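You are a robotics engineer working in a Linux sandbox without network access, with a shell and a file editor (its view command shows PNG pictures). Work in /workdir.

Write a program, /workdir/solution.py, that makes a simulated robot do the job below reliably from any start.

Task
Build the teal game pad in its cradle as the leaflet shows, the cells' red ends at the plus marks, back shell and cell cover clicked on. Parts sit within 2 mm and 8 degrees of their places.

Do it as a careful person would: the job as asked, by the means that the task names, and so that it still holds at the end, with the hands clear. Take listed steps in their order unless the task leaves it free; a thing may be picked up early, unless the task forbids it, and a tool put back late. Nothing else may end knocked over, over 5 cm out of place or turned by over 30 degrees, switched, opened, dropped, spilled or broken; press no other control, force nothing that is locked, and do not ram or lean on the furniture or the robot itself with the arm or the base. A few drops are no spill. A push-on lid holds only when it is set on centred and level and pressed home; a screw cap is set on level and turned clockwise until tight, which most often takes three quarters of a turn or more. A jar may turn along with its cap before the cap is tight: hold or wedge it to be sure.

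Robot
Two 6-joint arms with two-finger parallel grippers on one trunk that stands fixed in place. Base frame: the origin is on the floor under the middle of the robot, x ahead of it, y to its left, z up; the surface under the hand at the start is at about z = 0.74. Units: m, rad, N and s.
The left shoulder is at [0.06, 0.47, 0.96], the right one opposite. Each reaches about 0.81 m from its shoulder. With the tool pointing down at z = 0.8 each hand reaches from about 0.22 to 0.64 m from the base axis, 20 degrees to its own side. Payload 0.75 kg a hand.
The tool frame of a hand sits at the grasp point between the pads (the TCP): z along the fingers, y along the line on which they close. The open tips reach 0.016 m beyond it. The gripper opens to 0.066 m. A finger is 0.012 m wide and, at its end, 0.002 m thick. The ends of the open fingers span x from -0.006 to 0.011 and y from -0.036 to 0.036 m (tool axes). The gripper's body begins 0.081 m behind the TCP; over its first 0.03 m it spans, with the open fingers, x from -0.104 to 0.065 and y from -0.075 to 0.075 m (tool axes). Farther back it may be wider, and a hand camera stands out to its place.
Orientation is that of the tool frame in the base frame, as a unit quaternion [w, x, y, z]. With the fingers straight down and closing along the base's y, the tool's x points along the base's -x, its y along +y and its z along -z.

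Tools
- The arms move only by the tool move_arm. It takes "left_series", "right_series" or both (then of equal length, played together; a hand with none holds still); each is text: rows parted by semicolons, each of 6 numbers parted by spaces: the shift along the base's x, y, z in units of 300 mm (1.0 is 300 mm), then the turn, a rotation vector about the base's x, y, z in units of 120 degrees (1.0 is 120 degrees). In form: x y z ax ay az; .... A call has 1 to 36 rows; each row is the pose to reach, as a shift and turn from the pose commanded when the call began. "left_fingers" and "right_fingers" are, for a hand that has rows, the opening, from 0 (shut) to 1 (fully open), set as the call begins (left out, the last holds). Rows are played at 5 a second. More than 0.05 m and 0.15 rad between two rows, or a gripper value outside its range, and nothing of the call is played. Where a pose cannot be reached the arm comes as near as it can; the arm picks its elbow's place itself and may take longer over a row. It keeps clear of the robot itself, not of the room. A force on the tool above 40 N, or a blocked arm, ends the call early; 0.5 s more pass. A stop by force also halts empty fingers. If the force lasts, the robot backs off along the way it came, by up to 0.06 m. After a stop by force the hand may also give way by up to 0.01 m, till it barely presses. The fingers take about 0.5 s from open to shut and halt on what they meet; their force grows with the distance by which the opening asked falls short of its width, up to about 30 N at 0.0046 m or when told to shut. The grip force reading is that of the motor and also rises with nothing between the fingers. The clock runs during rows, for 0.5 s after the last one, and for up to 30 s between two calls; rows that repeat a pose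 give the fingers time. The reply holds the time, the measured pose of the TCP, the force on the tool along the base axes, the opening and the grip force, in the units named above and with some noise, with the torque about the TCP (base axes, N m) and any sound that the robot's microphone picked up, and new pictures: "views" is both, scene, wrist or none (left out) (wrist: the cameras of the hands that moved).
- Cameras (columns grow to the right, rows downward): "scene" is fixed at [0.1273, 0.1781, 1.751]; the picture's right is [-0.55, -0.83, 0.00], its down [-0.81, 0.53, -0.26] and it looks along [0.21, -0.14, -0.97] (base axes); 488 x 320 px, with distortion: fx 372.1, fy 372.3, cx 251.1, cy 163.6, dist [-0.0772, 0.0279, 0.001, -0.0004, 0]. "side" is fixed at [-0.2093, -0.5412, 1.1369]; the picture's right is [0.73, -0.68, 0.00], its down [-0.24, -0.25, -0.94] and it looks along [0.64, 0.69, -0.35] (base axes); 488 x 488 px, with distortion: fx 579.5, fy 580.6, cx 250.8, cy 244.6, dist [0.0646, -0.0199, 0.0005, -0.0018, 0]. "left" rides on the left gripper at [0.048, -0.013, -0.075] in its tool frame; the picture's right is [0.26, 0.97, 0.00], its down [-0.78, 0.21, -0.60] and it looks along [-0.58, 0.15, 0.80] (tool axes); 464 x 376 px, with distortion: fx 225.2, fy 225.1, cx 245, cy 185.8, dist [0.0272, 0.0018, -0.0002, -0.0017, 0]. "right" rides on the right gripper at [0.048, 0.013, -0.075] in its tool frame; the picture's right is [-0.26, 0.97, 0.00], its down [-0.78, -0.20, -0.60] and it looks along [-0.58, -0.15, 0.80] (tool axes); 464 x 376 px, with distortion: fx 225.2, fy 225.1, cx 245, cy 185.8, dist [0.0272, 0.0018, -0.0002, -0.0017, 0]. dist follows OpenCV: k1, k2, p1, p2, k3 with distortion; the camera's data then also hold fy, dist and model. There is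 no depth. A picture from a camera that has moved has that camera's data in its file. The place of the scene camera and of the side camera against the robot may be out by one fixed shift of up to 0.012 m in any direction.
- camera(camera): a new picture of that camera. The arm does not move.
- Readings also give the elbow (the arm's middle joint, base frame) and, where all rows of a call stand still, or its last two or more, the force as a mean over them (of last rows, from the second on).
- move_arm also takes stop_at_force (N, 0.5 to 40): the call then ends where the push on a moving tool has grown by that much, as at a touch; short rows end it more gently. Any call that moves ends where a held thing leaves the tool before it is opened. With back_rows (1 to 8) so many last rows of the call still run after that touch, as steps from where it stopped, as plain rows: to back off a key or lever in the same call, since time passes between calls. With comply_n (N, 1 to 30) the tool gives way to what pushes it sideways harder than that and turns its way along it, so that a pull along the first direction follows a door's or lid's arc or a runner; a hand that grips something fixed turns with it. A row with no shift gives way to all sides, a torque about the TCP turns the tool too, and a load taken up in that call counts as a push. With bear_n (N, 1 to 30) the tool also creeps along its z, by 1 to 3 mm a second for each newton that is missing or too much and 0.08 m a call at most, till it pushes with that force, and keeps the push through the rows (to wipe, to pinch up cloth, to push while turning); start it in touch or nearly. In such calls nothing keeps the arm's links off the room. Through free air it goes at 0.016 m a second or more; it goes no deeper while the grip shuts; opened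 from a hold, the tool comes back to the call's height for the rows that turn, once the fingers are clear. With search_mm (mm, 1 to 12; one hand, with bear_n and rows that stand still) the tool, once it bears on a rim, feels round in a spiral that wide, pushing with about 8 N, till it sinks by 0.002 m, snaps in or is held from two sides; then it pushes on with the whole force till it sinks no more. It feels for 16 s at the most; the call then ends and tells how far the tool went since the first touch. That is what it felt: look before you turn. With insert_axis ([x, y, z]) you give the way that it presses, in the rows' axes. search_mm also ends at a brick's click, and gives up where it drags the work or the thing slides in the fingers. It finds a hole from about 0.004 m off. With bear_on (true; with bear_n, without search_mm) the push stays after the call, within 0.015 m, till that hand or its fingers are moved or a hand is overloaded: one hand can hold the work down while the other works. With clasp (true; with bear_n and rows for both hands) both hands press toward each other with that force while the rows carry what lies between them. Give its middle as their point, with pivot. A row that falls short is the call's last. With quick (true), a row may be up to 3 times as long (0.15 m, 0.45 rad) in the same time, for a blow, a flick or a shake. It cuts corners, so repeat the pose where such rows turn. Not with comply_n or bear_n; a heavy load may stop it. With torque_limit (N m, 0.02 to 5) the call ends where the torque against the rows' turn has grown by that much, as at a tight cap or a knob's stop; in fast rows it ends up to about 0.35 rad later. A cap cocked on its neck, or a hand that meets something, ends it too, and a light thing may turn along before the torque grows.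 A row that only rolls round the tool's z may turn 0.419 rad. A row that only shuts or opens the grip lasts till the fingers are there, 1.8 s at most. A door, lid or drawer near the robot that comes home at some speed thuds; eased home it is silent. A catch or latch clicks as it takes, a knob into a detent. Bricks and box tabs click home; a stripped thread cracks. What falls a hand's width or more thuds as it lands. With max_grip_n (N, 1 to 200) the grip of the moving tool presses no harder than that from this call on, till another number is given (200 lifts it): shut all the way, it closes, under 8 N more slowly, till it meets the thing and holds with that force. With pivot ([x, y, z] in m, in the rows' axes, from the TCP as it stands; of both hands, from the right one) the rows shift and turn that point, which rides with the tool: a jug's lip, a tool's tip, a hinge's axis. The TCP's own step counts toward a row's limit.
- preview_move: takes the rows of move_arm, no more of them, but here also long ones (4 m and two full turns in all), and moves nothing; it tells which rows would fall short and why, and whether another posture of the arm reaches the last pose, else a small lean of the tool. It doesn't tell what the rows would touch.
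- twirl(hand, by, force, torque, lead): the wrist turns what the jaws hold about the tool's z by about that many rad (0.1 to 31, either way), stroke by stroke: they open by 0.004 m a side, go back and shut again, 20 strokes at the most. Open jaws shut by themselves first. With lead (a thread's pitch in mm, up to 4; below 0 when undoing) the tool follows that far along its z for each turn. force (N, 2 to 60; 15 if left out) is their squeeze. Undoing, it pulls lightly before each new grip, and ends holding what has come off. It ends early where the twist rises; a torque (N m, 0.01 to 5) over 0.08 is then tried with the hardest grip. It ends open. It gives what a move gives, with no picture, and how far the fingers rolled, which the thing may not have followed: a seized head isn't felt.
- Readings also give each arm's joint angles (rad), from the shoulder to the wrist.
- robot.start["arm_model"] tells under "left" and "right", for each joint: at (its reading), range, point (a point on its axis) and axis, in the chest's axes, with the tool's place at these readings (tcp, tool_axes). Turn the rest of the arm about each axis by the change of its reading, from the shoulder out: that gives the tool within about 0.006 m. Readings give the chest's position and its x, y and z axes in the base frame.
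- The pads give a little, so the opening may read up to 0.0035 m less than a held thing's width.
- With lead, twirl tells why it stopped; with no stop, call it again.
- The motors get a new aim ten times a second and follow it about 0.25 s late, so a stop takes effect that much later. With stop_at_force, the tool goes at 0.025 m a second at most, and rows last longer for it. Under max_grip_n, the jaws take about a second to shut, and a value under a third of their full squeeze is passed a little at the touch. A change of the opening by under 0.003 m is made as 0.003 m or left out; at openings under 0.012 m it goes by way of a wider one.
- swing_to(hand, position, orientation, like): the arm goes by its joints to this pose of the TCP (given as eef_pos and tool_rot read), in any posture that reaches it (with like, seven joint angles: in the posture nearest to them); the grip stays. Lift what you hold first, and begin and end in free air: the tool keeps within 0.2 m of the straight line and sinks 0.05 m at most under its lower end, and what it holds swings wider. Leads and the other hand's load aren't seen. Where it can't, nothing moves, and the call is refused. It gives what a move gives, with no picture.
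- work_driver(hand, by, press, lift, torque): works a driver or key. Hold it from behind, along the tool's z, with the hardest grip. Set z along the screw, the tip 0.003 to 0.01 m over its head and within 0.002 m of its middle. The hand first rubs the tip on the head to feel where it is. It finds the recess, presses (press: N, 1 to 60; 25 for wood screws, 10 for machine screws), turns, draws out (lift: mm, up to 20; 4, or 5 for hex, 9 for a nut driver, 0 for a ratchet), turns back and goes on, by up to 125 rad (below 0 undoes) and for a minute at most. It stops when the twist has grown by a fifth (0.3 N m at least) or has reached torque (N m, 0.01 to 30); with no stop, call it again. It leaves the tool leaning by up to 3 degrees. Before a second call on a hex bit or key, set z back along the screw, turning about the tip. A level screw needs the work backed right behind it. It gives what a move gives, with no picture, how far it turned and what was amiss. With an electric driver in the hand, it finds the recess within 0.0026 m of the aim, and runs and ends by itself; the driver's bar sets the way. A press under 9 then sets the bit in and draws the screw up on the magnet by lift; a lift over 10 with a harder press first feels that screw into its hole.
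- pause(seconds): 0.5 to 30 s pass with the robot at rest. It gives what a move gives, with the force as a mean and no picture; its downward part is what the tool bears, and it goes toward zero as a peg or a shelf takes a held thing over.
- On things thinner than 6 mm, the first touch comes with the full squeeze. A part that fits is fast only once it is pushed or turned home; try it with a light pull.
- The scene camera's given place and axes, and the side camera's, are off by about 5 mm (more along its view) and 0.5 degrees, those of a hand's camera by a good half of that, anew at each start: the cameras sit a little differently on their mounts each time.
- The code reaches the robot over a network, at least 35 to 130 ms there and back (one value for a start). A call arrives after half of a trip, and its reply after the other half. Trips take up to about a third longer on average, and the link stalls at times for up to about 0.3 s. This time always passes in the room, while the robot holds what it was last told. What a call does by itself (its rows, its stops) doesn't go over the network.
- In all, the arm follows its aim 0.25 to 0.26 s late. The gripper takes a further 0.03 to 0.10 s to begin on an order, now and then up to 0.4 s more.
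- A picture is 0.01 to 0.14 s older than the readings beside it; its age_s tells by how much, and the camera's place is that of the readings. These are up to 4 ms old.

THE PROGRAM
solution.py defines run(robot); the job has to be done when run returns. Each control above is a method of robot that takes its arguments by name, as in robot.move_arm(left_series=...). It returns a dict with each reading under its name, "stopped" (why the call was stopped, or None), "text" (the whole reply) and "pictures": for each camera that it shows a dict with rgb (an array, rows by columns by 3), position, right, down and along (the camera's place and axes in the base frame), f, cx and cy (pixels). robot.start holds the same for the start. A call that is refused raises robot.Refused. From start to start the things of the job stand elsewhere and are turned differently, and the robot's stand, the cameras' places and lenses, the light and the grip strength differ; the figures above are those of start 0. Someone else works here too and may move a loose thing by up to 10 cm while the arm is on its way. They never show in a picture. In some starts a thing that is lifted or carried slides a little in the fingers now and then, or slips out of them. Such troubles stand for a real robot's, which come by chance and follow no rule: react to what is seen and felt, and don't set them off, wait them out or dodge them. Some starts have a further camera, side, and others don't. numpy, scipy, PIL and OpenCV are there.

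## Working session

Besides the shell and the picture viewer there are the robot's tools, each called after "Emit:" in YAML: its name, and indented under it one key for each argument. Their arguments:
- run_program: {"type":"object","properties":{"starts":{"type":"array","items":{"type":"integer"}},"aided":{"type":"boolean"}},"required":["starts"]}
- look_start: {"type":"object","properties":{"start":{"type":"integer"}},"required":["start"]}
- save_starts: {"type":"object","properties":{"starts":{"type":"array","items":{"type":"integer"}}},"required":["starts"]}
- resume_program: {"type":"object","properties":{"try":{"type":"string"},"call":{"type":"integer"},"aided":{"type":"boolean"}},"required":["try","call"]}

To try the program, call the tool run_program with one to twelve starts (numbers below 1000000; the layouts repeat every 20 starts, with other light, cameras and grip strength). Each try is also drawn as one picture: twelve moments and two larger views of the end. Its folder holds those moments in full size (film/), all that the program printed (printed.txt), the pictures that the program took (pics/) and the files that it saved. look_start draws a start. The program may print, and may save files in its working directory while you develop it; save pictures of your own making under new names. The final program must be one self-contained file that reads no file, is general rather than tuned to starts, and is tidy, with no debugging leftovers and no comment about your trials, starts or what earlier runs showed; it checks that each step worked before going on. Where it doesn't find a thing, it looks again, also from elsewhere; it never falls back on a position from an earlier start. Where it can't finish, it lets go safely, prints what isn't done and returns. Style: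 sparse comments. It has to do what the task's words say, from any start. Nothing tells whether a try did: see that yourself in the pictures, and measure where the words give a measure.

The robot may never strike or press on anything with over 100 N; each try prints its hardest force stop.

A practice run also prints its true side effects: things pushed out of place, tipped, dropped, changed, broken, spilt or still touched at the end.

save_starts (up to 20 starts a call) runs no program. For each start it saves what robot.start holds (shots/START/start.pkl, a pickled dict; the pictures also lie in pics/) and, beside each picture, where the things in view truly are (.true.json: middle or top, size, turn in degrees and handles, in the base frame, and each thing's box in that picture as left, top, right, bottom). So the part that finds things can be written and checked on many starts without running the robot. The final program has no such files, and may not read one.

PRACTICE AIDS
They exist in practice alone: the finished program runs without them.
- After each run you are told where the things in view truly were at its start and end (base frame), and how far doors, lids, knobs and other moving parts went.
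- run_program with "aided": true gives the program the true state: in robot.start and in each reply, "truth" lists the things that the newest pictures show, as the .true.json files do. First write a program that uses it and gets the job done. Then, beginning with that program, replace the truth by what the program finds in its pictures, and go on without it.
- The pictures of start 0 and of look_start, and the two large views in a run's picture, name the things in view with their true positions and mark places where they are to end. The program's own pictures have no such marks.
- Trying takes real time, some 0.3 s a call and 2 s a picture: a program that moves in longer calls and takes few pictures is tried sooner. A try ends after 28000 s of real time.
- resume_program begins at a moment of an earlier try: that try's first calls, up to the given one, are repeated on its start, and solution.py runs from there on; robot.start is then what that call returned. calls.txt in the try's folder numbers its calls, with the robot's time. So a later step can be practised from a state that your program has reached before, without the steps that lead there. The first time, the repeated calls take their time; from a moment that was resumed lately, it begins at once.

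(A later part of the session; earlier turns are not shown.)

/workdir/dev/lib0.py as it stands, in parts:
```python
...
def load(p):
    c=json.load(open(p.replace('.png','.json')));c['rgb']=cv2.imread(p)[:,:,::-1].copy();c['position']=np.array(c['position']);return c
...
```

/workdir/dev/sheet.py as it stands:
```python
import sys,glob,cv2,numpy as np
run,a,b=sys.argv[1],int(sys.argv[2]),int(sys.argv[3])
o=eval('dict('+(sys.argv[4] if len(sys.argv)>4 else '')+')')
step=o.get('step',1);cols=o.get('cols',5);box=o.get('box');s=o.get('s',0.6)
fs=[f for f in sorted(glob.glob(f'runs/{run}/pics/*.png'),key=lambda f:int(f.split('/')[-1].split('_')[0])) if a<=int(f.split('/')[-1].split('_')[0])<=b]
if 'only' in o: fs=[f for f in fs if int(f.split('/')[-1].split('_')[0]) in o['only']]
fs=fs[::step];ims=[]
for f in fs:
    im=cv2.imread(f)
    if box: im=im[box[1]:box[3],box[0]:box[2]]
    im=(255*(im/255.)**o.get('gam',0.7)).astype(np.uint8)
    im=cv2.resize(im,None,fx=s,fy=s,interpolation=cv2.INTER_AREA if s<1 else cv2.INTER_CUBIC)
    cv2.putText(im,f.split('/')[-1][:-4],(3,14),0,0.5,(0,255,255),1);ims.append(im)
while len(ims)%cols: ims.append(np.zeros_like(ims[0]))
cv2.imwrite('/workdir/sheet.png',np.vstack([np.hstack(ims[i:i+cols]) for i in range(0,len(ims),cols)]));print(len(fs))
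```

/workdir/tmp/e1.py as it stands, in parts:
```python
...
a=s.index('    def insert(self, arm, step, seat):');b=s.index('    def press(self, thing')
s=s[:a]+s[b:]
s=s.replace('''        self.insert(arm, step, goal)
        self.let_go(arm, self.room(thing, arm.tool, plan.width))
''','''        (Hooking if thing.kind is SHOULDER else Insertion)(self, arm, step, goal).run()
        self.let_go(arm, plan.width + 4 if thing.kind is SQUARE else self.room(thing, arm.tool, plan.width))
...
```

View /workdir/sheet.png

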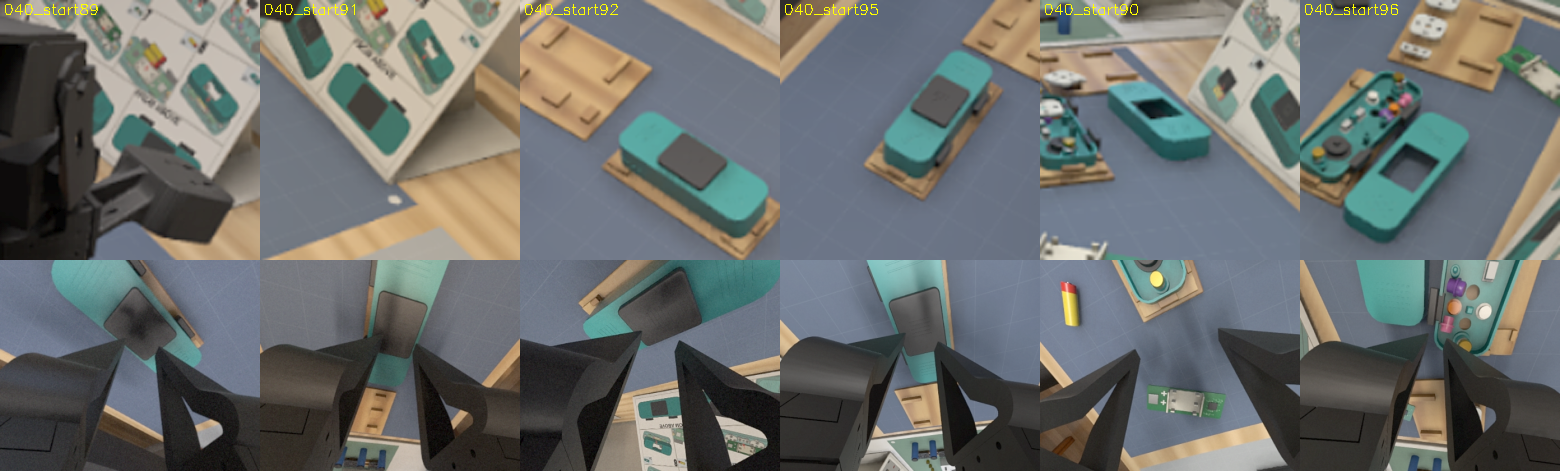

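```bash
cd /workdir && python dev/sheet.py 040_start96 215 400 "cols=11,s=0.3"
```

```text
130
```

View /workdir/sheet.png

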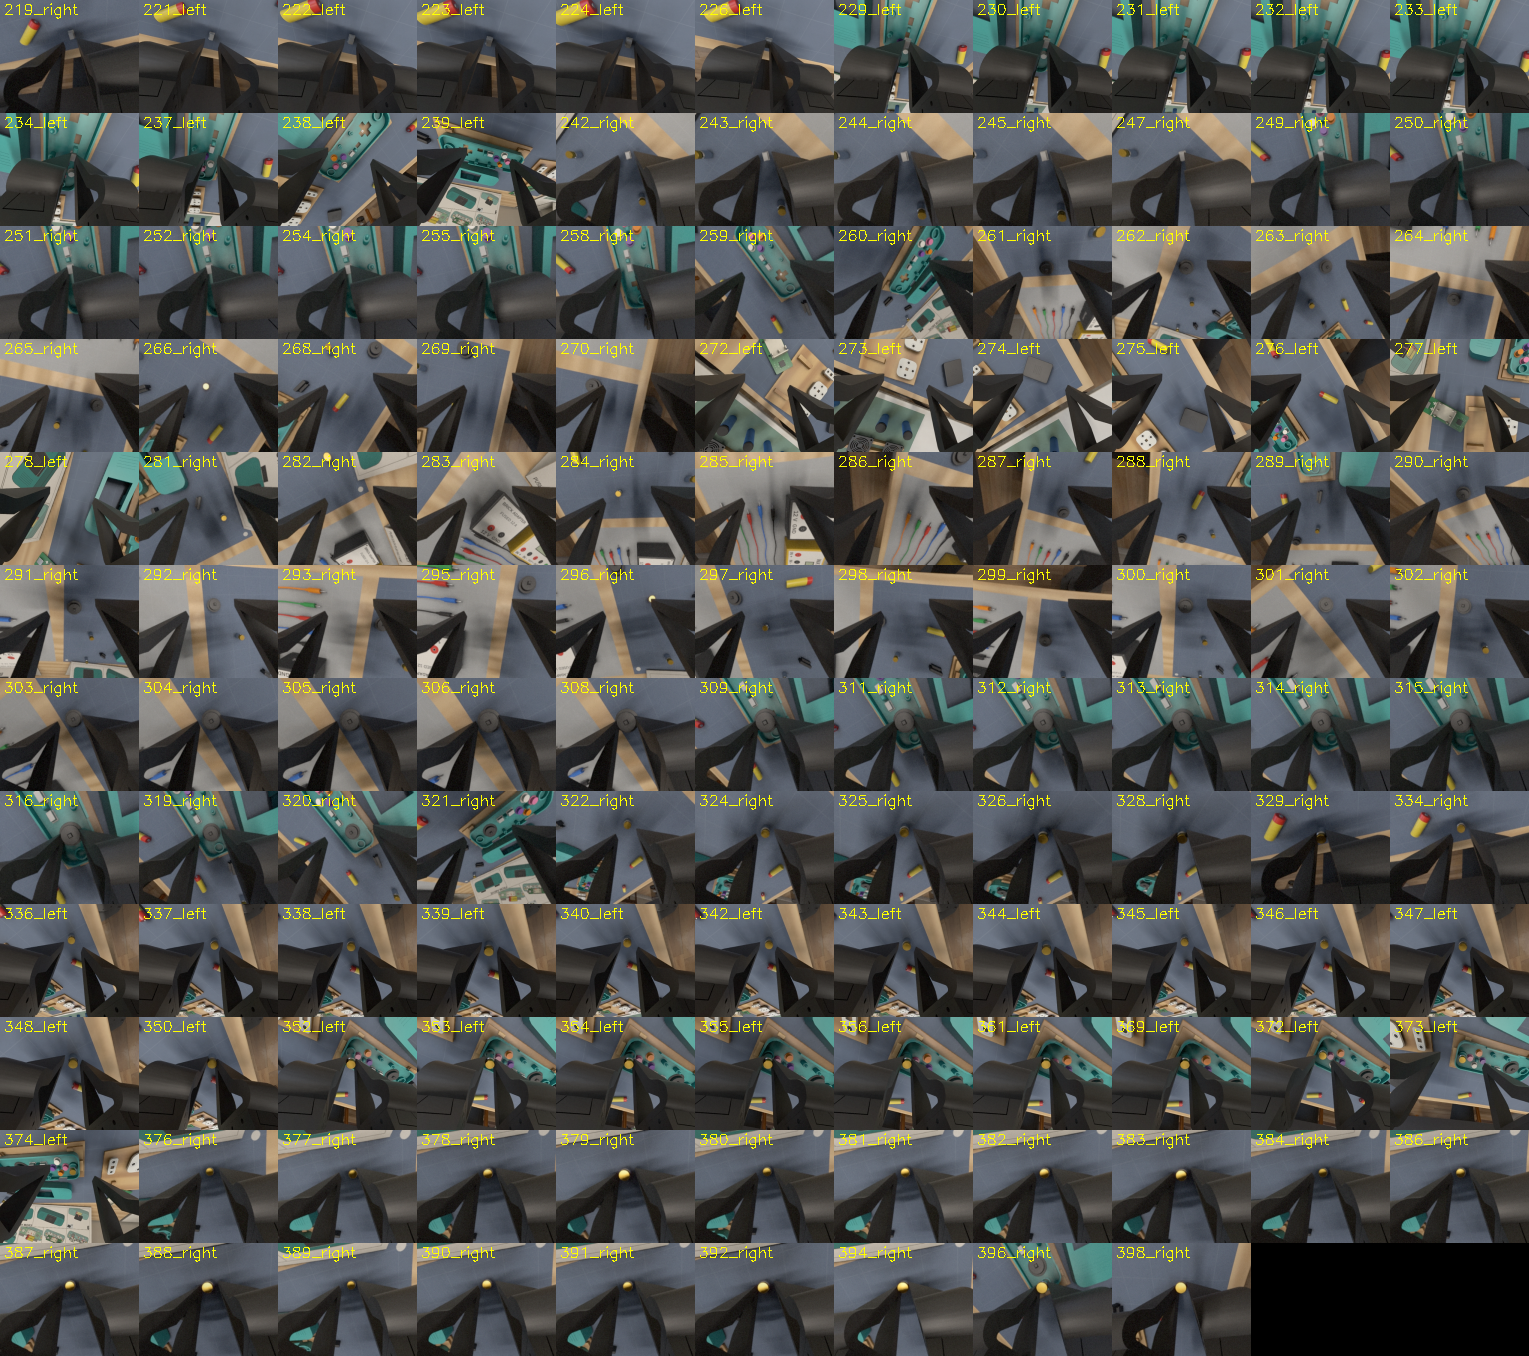

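```bash
cd /workdir && python dev/sheet.py 040_start96 401 590 "cols=11,s=0.3"
```

```text
138
```

View /workdir/sheet.png

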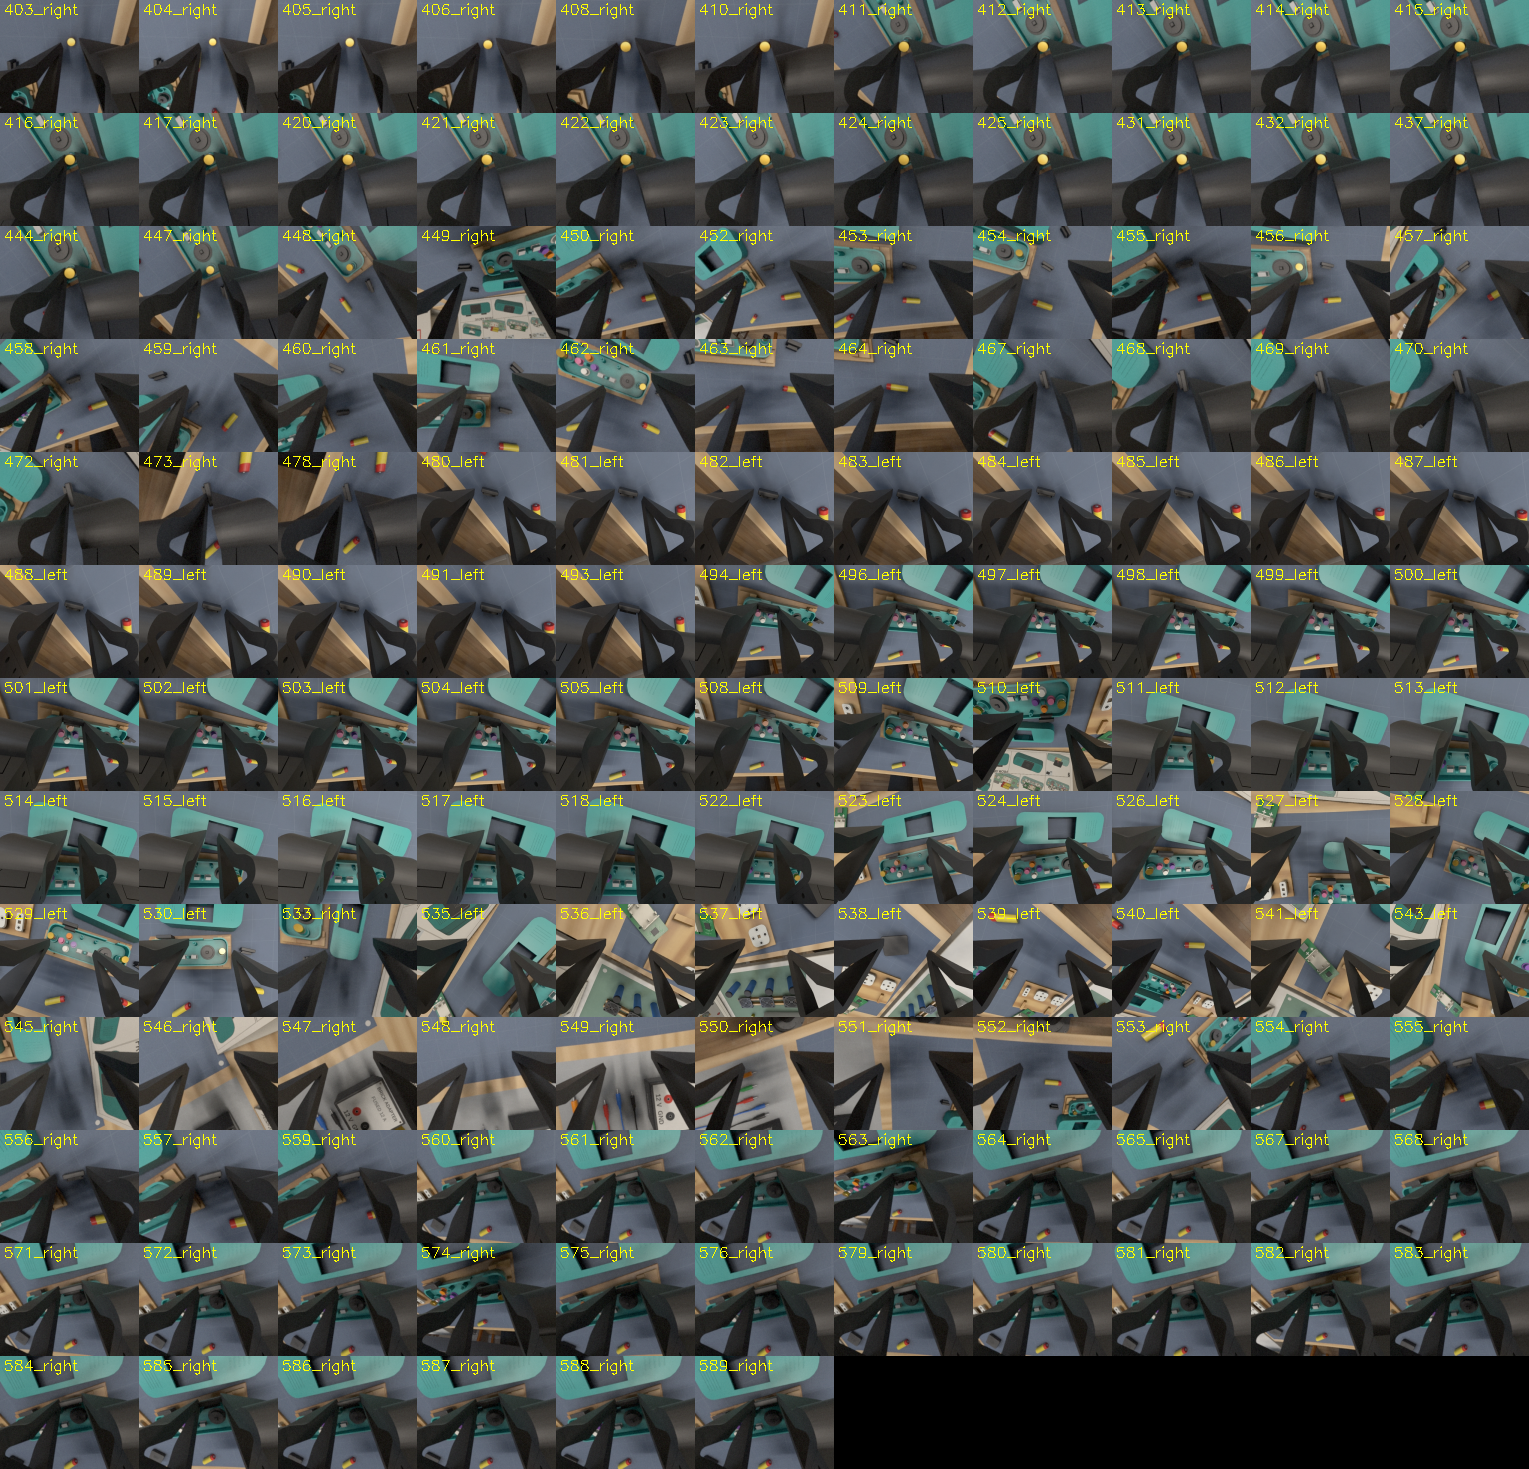

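```bash
cd /workdir && python dev/sheet.py 040_start96 559 600 "cols=7,s=0.85,box=(100,20,360,250),gam=0.55"; python - <<'E'
import json,glob
import numpy as np
for n in range(557,612):
    for f in glob.glob(f'/workdir/runs/040_start96/pics/{n}_*.json'):
        d=json.load(open(f));print(n,np.round(np.array(d['position'])*1000,1),np.round(d['along'],3),np.round(d['right'],2))
E
```

```text
28
557 [ 491.7 -106.4  848. ] [-0.267  0.21  -0.94 ] [-0.45 -0.89 -0.07]
559 [ 491.7 -105.5  870.1] [-0.257  0.206 -0.944] [-0.44 -0.89 -0.08]
560 [521.  -33.  892.9] [-0.292  0.297 -0.909] [-0.23 -0.94 -0.23]
561 [524.5 -30.  883.7] [-0.29   0.308 -0.906] [-0.23 -0.94 -0.25]
562 [523.4 -29.  879. ] [-0.279  0.312 -0.908] [-0.23 -0.94 -0.25]
563 [543.8 -54.3 853.2] [-0.617  0.31  -0.723] [-0.28 -0.95 -0.17]
564 [530.1 -19.2 874.1] [-0.357  0.244 -0.901] [-0.27 -0.95 -0.15]
565 [532.9 -16.4 885.7] [-0.347  0.26  -0.901] [-0.25 -0.95 -0.18]
567 [530.2 -17.1 873.6] [-0.35   0.248 -0.903] [-0.25 -0.95 -0.16]
568 [525.1 -18.  870.5] [-0.356  0.234 -0.905] [-0.26 -0.95 -0.14]
571 [519.3 -28.2 892.8] [-0.285  0.308 -0.908] [-0.23 -0.94 -0.25]
572 [520.1 -31.3 882.7] [-0.278  0.307 -0.91 ] [-0.24 -0.94 -0.24]
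573 [521.5 -30.8 880.1] [-0.263  0.312 -0.913] [-0.24 -0.94 -0.25]
574 [542.2 -50.6 858.8] [-0.623  0.329 -0.709] [-0.29 -0.94 -0.19]
575 [526.7 -23.8 864.9] [-0.385  0.216 -0.897] [-0.28 -0.95 -0.11]
576 [522.8 -17.6 877.9] [-0.309  0.194 -0.931] [-0.28 -0.95 -0.11]
579 [521.  -31.9 890.6] [-0.299  0.296 -0.907] [-0.24 -0.94 -0.23]
580 [523.3 -33.4 885.5] [-0.284  0.306 -0.909] [-0.24 -0.94 -0.24]
581 [521.2 -32.1 876.2] [-0.269  0.308 -0.912] [-0.24 -0.94 -0.25]
582 [542.9 -30.4 869.1] [-0.463  0.319 -0.827] [-0.26 -0.94 -0.22]
583 [535.3 -22.1 868.2] [-0.359  0.26  -0.896] [-0.27 -0.95 -0.17]
584 [526.9 -18.7 877.2] [-0.314  0.227 -0.922] [-0.28 -0.95 -0.14]
585 [536.  -24.5 870.5] [-0.384  0.264 -0.885] [-0.27 -0.95 -0.17]
586 [530.3 -18.8 876.7] [-0.331  0.241 -0.912] [-0.27 -0.95 -0.15]
587 [533.7 -21.8 868.7] [-0.357  0.245 -0.901] [-0.26 -0.95 -0.16]
588 [533.2 -23.4 868. ] [-0.354  0.235 -0.905] [-0.27 -0.95 -0.14]
589 [531.  -19.4 876.3] [-0.317  0.225 -0.921] [-0.26 -0.95 -0.14]
592 [521.7 -29.8 887.6] [-0.279  0.312 -0.908] [-0.24 -0.94 -0.25]
595 [ 445.8 -173.4  844.8] [ 0.058 -0.741 -0.669] [1.   0.04 0.05]
601 [ 455.8 -216.   877.3] [-0.046 -0.334 -0.942] [ 1.    0.04 -0.06]
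602 [ 451.9 -209.3  876.5] [-0.018 -0.43  -0.902] [ 1.    0.05 -0.04]
603 [ 453.1 -209.   860.1] [-0.021 -0.421 -0.907] [ 1.    0.04 -0.04]
604 [ 453.2 -209.1  854.8] [-0.021 -0.421 -0.907] [ 1.    0.04 -0.04]
605 [ 452.5 -210.   846. ] [-0.027 -0.424 -0.905] [ 1.    0.04 -0.05]
606 [ 454.6 -211.8  865.2] [-0.019 -0.42  -0.908] [ 1.    0.04 -0.04]
607 [ 452.3 -208.7  857.8] [-0.026 -0.423 -0.906] [ 1.    0.04 -0.05]
608 [ 452.5 -208.6  853.1] [-0.019 -0.42  -0.908] [ 1.    0.05 -0.04]
609 [ 452.8 -210.1  846.9] [-0.02  -0.418 -0.908] [ 1.    0.04 -0.04]
611 [ 453.5 -210.2  867.2] [-0.021 -0.42  -0.907] [ 1.    0.03 -0.04]
```

View /workdir/sheet.png

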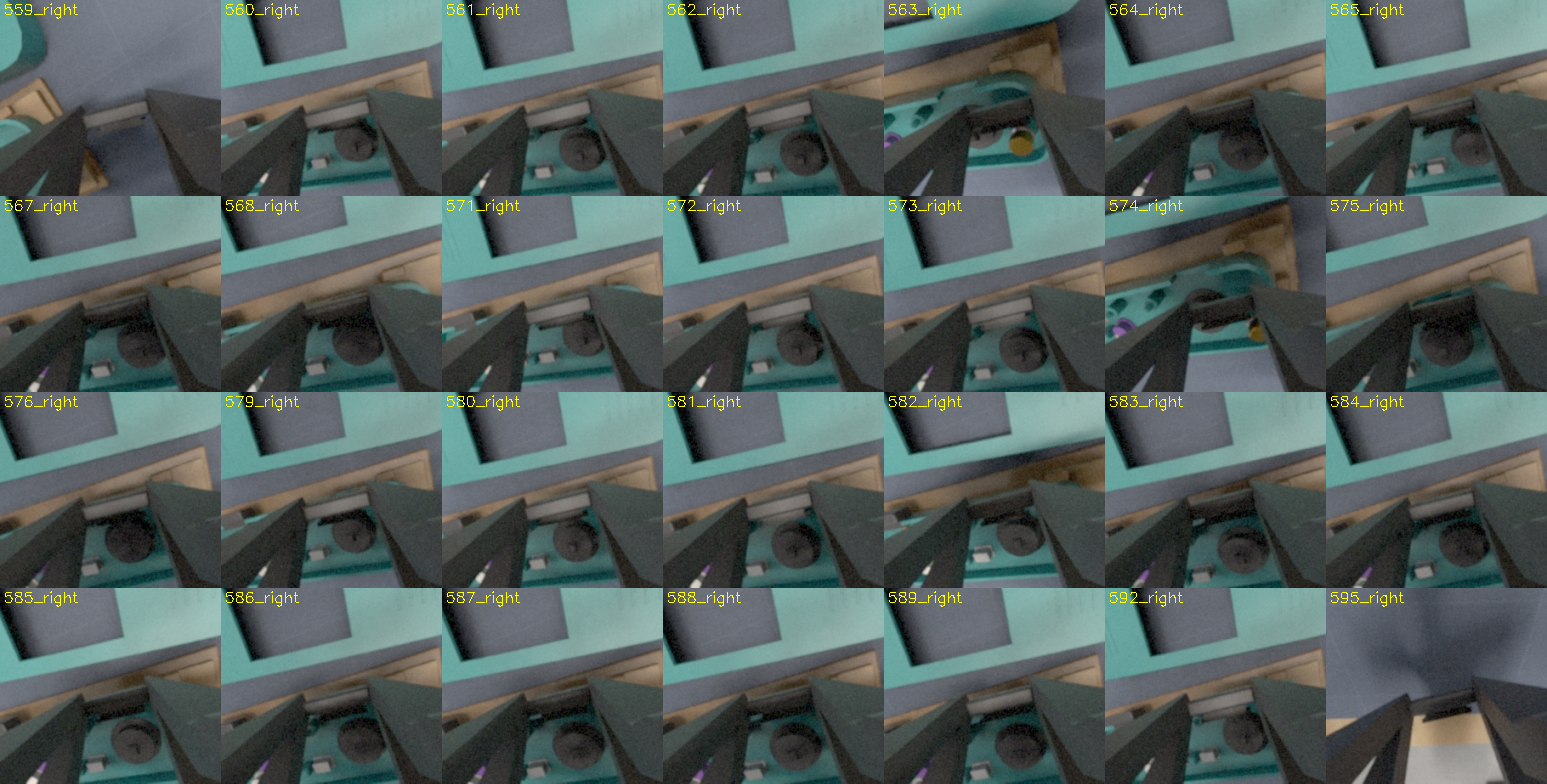

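```bash
cd /workdir && python dev/sheet.py 040_start96 611 700 "cols=10,s=0.33"
```

```text
67
```

View /workdir/sheet.png

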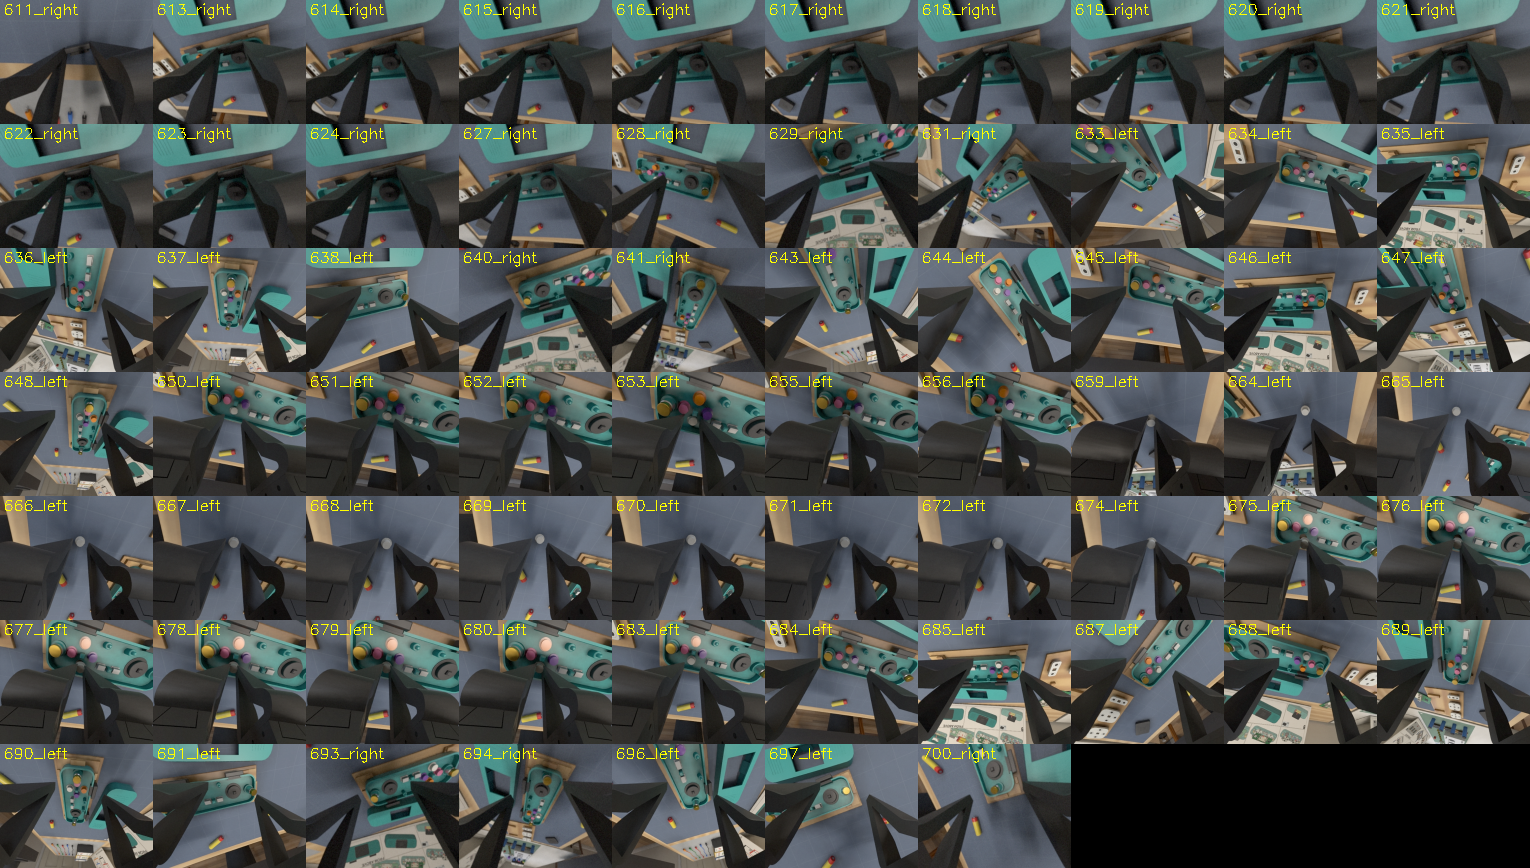

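```bash
cd /workdir && python dev/sheet.py 040_start96 691 790 "cols=9,s=0.55,box=(80,0,390,240),gam=0.6"
```

```text
72
```

View /workdir/sheet.png

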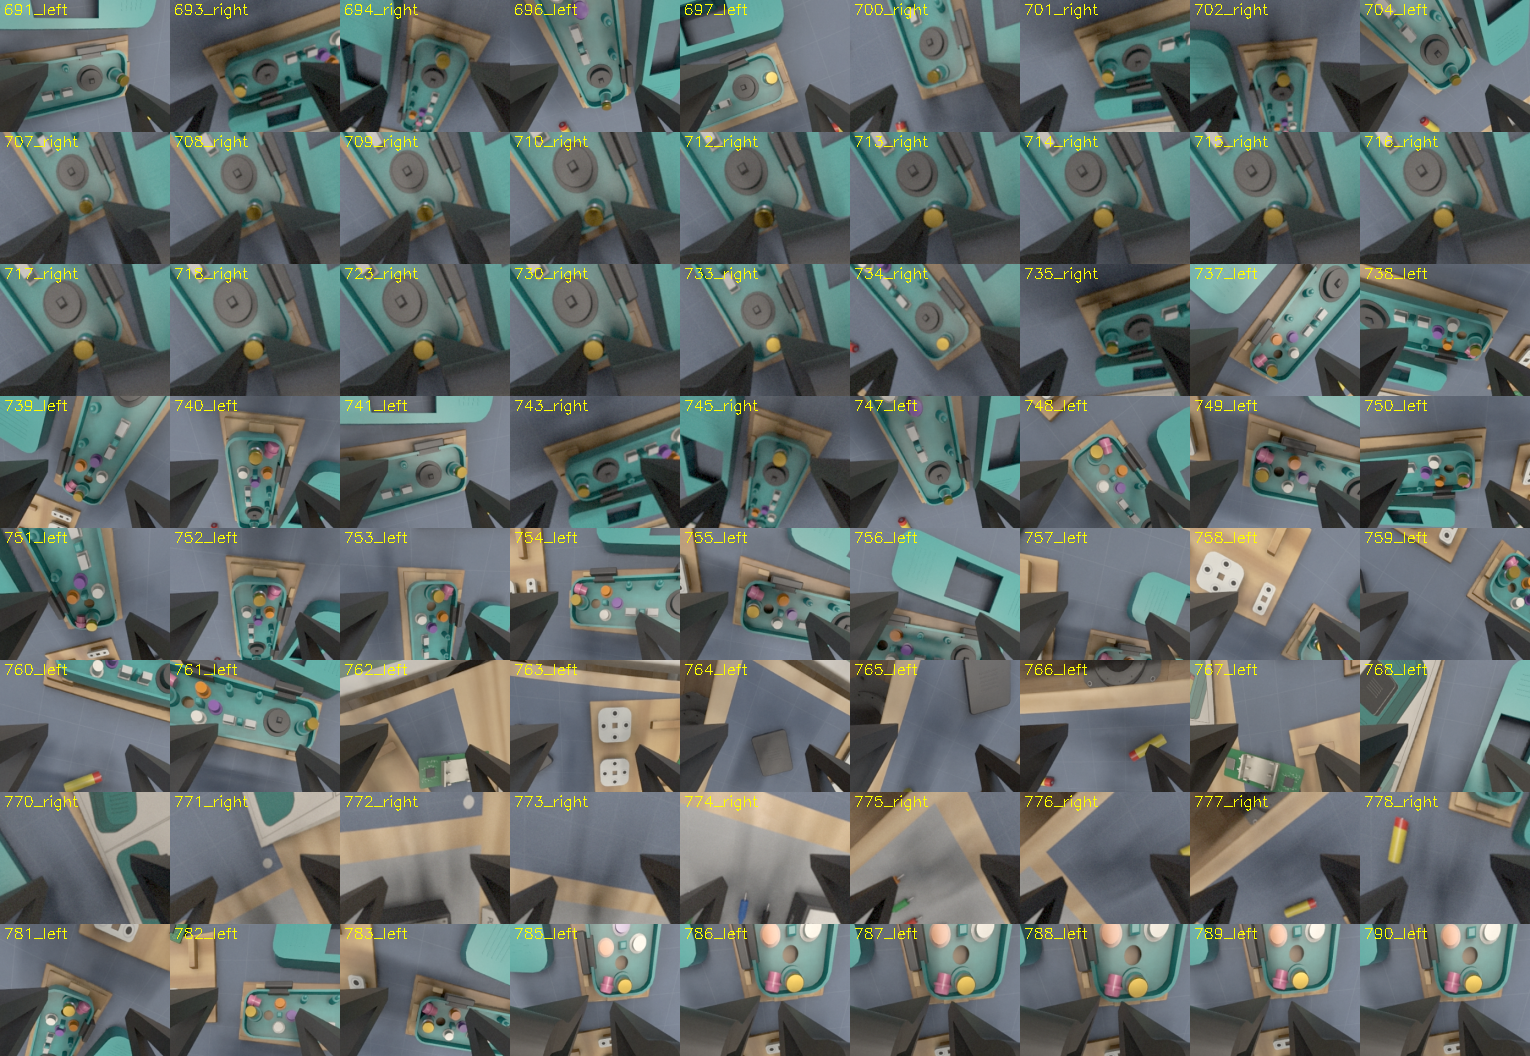

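```bash
cd /workdir; for r in 030_start7? 030_start80 029_start*; do grep -A12 "STEP square pad" runs/$r/trace.txt 2>/dev/null | grep -E "STEP| gap|stopped" | sed -E 's/ +/ /g' | cut -c1-170; done | head -70; grep -h "left the tool" runs/0[2-9]*/printed.txt | sed 's/:.*row/ row/; s/(.*//' | sort | uniq -c
```

```text
runs/030_start76/trace.txt:[425] STEP square pad left 4.07 seat lean 0.11 0.18 [477.98 254.4 754.83] width 42 True at [0. 0. 1.96]
runs/030_start76/trace.txt-[430] gap 41.8 42 7.9 miss [-0.32 1.15 -0.58 -0.31 -0.05 -0.13]
runs/030_start76/trace.txt:[442] STEP square pad left 12.08 seat lean 18.0 18.07 [470.09 320.24 755.89] width 42 True at [-0.07 0. 1.97]
runs/030_start76/trace.txt-[447] gap 41.8 42 8.5 miss [ 0.26 -0.69 -0.03 -0.03 0.05 -0.05]
runs/030_start77/trace.txt:[421] STEP square pad left 4.12 seat lean 1.09 0.21 [445.06 282.62 756.66] width 42 True at [0. 0. 1.96]
runs/030_start77/trace.txt-[426] gap 41.4 42 8.4 miss [-0.78 -0.95 -0.6 0.07 -0.38 0.07]
runs/030_start77/trace.txt:[440] STEP square pad left 4.61 seat lean 0.27 0.36 [438.76 348.72 756.52] width 42 True at [0. 0. 1.96]
runs/030_start77/trace.txt-[445] gap 41.4 42 9.5 miss [-0.76 -0.87 -0.79 0.21 -0.38 -0.15]
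runs/030_start78/trace.txt:[389] STEP square pad left 6.61 seat lean 5.84 6.02 [499.56 260.31 755.28] width 42 True at [-0.03 0. 1.96]
runs/030_start78/trace.txt-[394] gap 41.4 42 9.2 miss [-0.57 0.03 -0.94 -0.24 -0.22 0.03]
runs/030_start78/trace.txt:[406] STEP square pad left 10.72 relay lean 0.22 0.0 [499.57 194.36 754.99] width 42 True at [0. 0. 1.24]
runs/030_start78/trace.txt-[415] gap 41.8 42 10.4 miss [-0.61 -1.08 -0.2 0.22 -0.01 -0.02]
runs/030_start78/trace.txt:[423] STEP square pad right 6.78 seat lean 6.0 6.03 [323.93 24.08 741.95] width 42 True at [-0.03 0. 1.96]
runs/030_start78/trace.txt-[429] gap 41.4 42 9.3 miss [-0.08 -0.39 0.03 0.18 0.17 0.14]
runs/030_start79/trace.txt:[375] STEP square pad left 12.49 seat lean 17.66 18.14 [502.98 148.58 755.43] width 42 True at [0.07 0. 1.97]
runs/030_start79/trace.txt-[381] gap 41.7 42 10.0 miss [-0.34 0.85 0.01 -0.32 0.01 -0.19]
runs/030_start79/trace.txt:[432] STEP square pad left 19.47 relay lean 29.97 30.0 [507.43 214.76 755.09] width 42 True at [-0.12 0. 1.99]
runs/030_start79/trace.txt-[438] gap 41.7 42 9.5 miss [ 1.79 -1.99 -1.05 0.13 0.22 0.17]
runs/030_start79/trace.txt:[447] STEP square pad right 4.41 seat lean 0.0 0.24 [ 363.6 -149.37 741.95] width 42 True at [0. 0. 1.96]
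runs/030_start79/trace.txt-[454] gap 41.3 42 9.1 miss [ 0.66 -0.03 -0.19 0.11 0.11 -0.16]
runs/030_start79/trace.txt-[456] {'stopped': 'stopped in row 20 (right hand): the held thing left the tool; the commanded pose is now the measured one', 'stopped in row 2
runs/030_start79/trace.txt-[456] stopped stopped in row 20 (right hand): the held thing left the tool; the commanded pose is now the measured one []
runs/030_start79/trace.txt-[456] SETBACK the right arm stopped: stopped in row 20 (right hand): the held thing left the tool; the commanded pose is now the measured one
runs/030_start79/trace.txt:[465] STEP square pad right 5.69 seat lean 4.77 5.77 [ 446.37 -100.53 768.43] width 42 True at [-0.03 0. 1.96]
runs/030_start79/trace.txt-[470] gap 42.1 42 8.6 miss [-1.01 -0.65 0.87 0.2 -0.27 -0.16]
[385] STEP square pad left 3.68 seat lean 0.13 0.18 [457.6 344.22 755.27] width 42 True at [0. 0. 1.96]
[390] gap 41.4 42 7.9 miss [-0.07 0.12 0.76 0.03 0.28 -0.03]
[402] STEP square pad left 3.68 seat lean 0.34 0.04 [471.34 409.18 754.98] width 42 True at [0. 0. 1.96]
[411] gap 41.8 42 9.3 miss [-0.31 0.36 -0. 0.01 -0.02 0.27]
runs/029_start68/trace.txt:[399] STEP square pad left 9.32 relay lean 0.22 0.0 [402.71 155.7 755.15] width 42 True at [0. 0. 1.24]
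runs/029_start68/trace.txt-[405] gap 41.4 42 9.5 miss [-1.21 1.07 0.25 -0.09 0.08 0.36]
runs/029_start68/trace.txt:[412] STEP square pad right 5.38 seat lean 6.0 5.95 [279.33 -32.75 741.95] width 42 True at [-0.03 0. 1.96]
runs/029_start68/trace.txt-[418] gap 41.8 42 9.3 miss [ 0.5 0.05 -0.37 0.35 0.03 -0.03]
runs/029_start68/trace.txt:[430] STEP square pad left 7.66 relay lean 0.37 0.0 [404.07 221.72 755.87] width 42 True at [0. 0. 1.24]
runs/029_start68/trace.txt-[440] gap 41.8 42 8.8 miss [-1.07 1.01 -0.56 -0.5 -0.16 0.28]
runs/029_start68/trace.txt:[447] STEP square pad right 3.73 seat lean 0.0 0.28 [280.94 -31.45 741.95] width 42 True at [0. 0. 1.96]
runs/029_start68/trace.txt-[453] gap 41.8 42 9.3 miss [ 0.74 -0.97 0.4 -0.22 0.31 0.01]
runs/029_start69/trace.txt:[364] STEP square pad left 4.14 seat lean 0.32 0.07 [422.11 291.2 756.02] width 42 True at [0. 0. 1.96]
runs/029_start69/trace.txt-[369] gap 41.5 42 8.0 miss [ 1.63 0.06 0.13 -0.17 0.18 0.09]
runs/029_start69/trace.txt:[381] STEP square pad left 3.94 seat lean 0.25 0.24 [428.79 357.03 756.38] width 42 True at [0. 0. 1.96]
runs/029_start69/trace.txt-[386] gap 41.5 42 8.1 miss [-0.29 -0.03 0.13 -0.02 -0. 0.17]
runs/029_start71/trace.txt:[401] STEP square pad left 3.7 seat lean 0.16 0.28 [425.9 254.56 755. ] width 42 True at [0. 0. 1.96]
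runs/029_start71/trace.txt-[406] gap 41.8 42 8.3 miss [ 0.47 -0.69 0.81 0.19 0.04 0.33]
runs/029_start71/trace.txt:[419] STEP square pad left 6.37 seat lean 6.12 6.01 [427.34 320.69 755.39] width 42 True at [-0.03 0. 1.96]
runs/029_start71/trace.txt-[424] gap 41.3 42 9.0 miss [-0.79 -0.24 0.14 -0.07 0.07 0.27]
runs/029_start72/trace.txt:[410] STEP square pad left 6.21 seat lean 5.85 6.37 [470.75 276.16 755.37] width 42 True at [-0.03 0. 1.96]
runs/029_start72/trace.txt-[415] gap 41.8 42 7.9 miss [-0.14 1.27 -0.86 -0.17 -0.44 -0.03]
runs/029_start72/trace.txt:[427] STEP square pad left 20.08 seat lean 23.79 24.19 [475.27 210.33 755.22] width 42 True at [-0.1 0. 1.98]
runs/029_start72/trace.txt-[432] gap 41.8 42 9.8 miss [-0.58 0.04 -0.4 -0.08 -0.16 0.02]
runs/029_start75/trace.txt:[392] STEP square pad left 4.2 seat lean 0.32 0.32 [413.23 309.04 755.63] width 42 True at [0. 0. 1.96]
runs/029_start75/trace.txt-[397] gap 41.8 42 9.8 miss [-0.62 0.22 0.77 -0.05 -0.01 0.01]
runs/029_start75/trace.txt:[409] STEP square pad left 4.39 seat lean 0.16 0.24 [411.93 375.02 754.79] width 42 True at [0. 0. 1.96]
runs/029_start75/trace.txt-[418] gap 41.4 42 8.3 miss [-1.17 -0.08 0.33 0.04 -0.11 -0.12]
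runs/029_start94/trace.txt:[515] STEP square pad left 10.22 seat lean 12.44 12.17 [561.77 251.26 755.33] width 42 True at [0.05 0. 1.97]
runs/029_start94/trace.txt-[520] gap 41.8 42 8.9 miss [-0.04 -0.69 0.33 -0.03 -0.16 0.35]
runs/029_start94/trace.txt:[542] STEP square pad left 33.82 seat lean 29.93 29.96 [565.8 317.03 756.5 ] width 42 True at [-0.12 0. 1.99]
runs/029_start94/trace.txt-[551] gap 41.8 42 9.3 miss [-0.19 0.55 -0.79 0.21 -0.09 0.18]
runs/029_start94/trace.txt:[567] STEP square pad right 32.89 seat lean 28.21 29.93 [529.97 -4.76 773.03] width 42 True at [-0.12 0. 1.99]
runs/029_start94/trace.txt-[577] gap 41.5 42 8.8 miss [ 1.72 -0.27 -1.16 0.2 -0.17 -0.36]
      1 back shell row 12 
      1 back shell row 5 
      1 back shell row 7 
      1 cross key row 4 
      1 orange key row 33 
      1 purple key row 5 
      1 square pad row 20 
      1 square pad row 23 
      1 square pad row 36 
      1 square pad row 4 
      1 square pad row 9 
```

```bash
cd /workdir && cat > dev/findpad.py <<'E'
import sys,glob,json,numpy as np
run=sys.argv[1];c=np.array(eval(sys.argv[2]))
for f in sorted(glob.glob(f'runs/{run}/pics/*.json'),key=lambda f:int(f.split('/')[-1].split('_')[0])):
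    d=json.load(open(f));p=np.array(d['position'])*1000;a=np.array(d['along'])
    hit=p+a*(756-p[2])/a[2]
    if p[2]<880 and np.linalg.norm(hit[:2]-c)<70 and 'left' in f: print(f.split('/')[-1][:-5],end=' ')
print()
E
python dev/findpad.py 040_start90 "(586,280)"; python dev/findpad.py 040_start92 "(474,240)";python dev/findpad.py 040_start95 "(413,334)"
```

```text
510_left 511_left 512_left 514_left 565_left 566_left 567_left 568_left 569_left 570_left 571_left 572_left 574_left 575_left 576_left 578_left 
462_left 463_left 464_left 466_left 480_left 481_left 482_left 484_left 
406_left 407_left 408_left 409_left 411_left 423_left 424_left 425_left 427_left 429_left 
```

```bash
cd /workdir && python dev/sheet.py 040_start90 571 610 "cols=7,s=0.7,box=(80,20,390,250),gam=0.7" && cp sheet.png s1.png && python dev/sheet.py 040_start92 462 492 "cols=7,s=0.7,box=(80,20,390,250),gam=0.7,only=(466,482,484,486,488,489,490)" && cp sheet.png s2.png && python dev/sheet.py 040_start95 405 440 "cols=7,s=0.7,box=(80,20,390,250),gam=0.7,only=(409,411,425,427,429,430,431,432,433,434)" && python -c "
import cv2,numpy as np
cv2.imwrite('sheet.png',np.vstack([cv2.imread(f) for f in ('s1.png','s2.png','sheet.png')]))"
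```

```text
33
4
7
```

View /workdir/sheet.png

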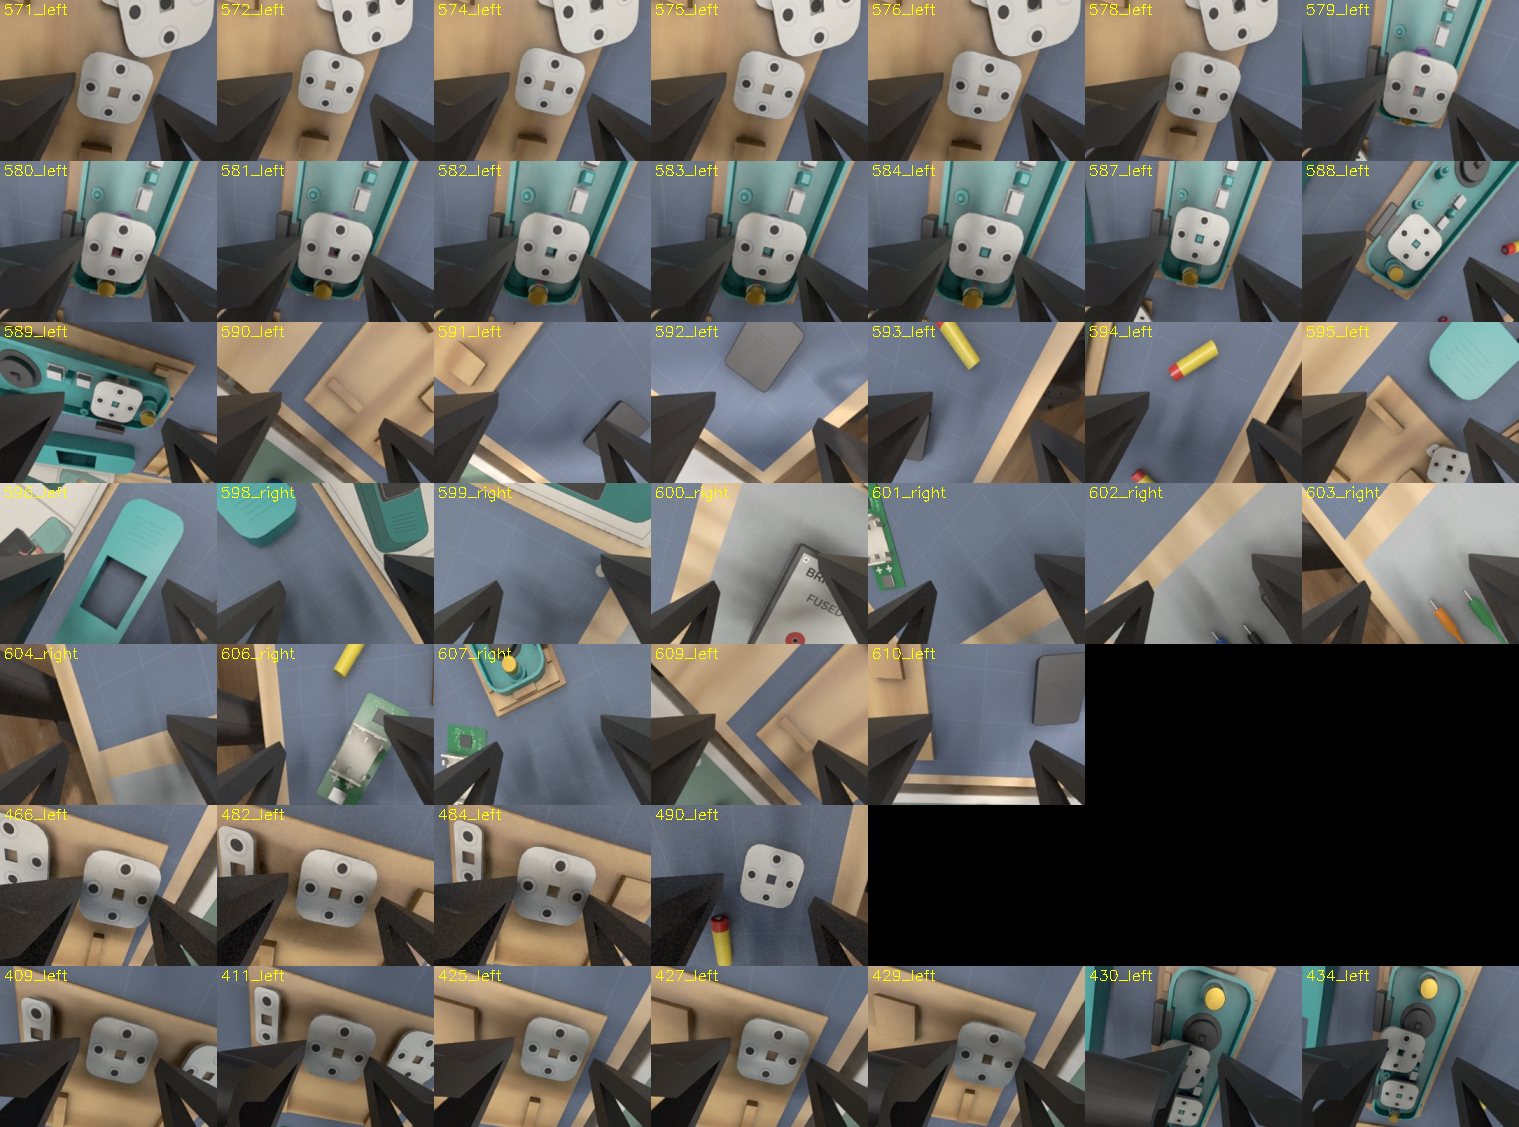

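```bash
cd /workdir && cat > dev/spot.py <<'E'
import sys,glob,json,cv2,numpy as np
run=sys.argv[1];c=np.array(eval(sys.argv[2]),float);a,b=int(sys.argv[3]),int(sys.argv[4]);r=int(sys.argv[5]) if len(sys.argv)>5 else 45
ims=[]
for f in sorted(glob.glob(f'runs/{run}/pics/*.json'),key=lambda f:int(f.split('/')[-1].split('_')[0])):
    n=int(f.split('/')[-1].split('_')[0])
    if not a<=n<=b: continue
    d=json.load(open(f));w=c-np.array(d['position'])*1000;z=w@d['along']
    u,v=int(d['cx']+d['f']*(w@d['right'])/z),int(d['cy']+d['f']*(w@d['down'])/z)
    if z>20 and r<u<464-r and r<v<376-r and z<200:
        im=cv2.imread(f[:-4]+'png')[v-r:v+r,u-r:u+r];im=cv2.resize((255*(im/255.)**.7).astype(np.uint8),(190,190),interpolation=cv2.INTER_CUBIC)
        cv2.putText(im,str(n),(3,14),0,0.5,(0,255,255),1);ims.append(im)
ims=ims[:40];cols=8
while len(ims)%cols: ims.append(np.zeros_like(ims[0]))
cv2.imwrite('sheet.png',np.vstack([np.hstack(ims[i:i+cols]) for i in range(0,len(ims),cols)]));print(len(ims))
E
python dev/spot.py 040_start90 "(525,80,758)" 490 509 50
```

```text
16
```

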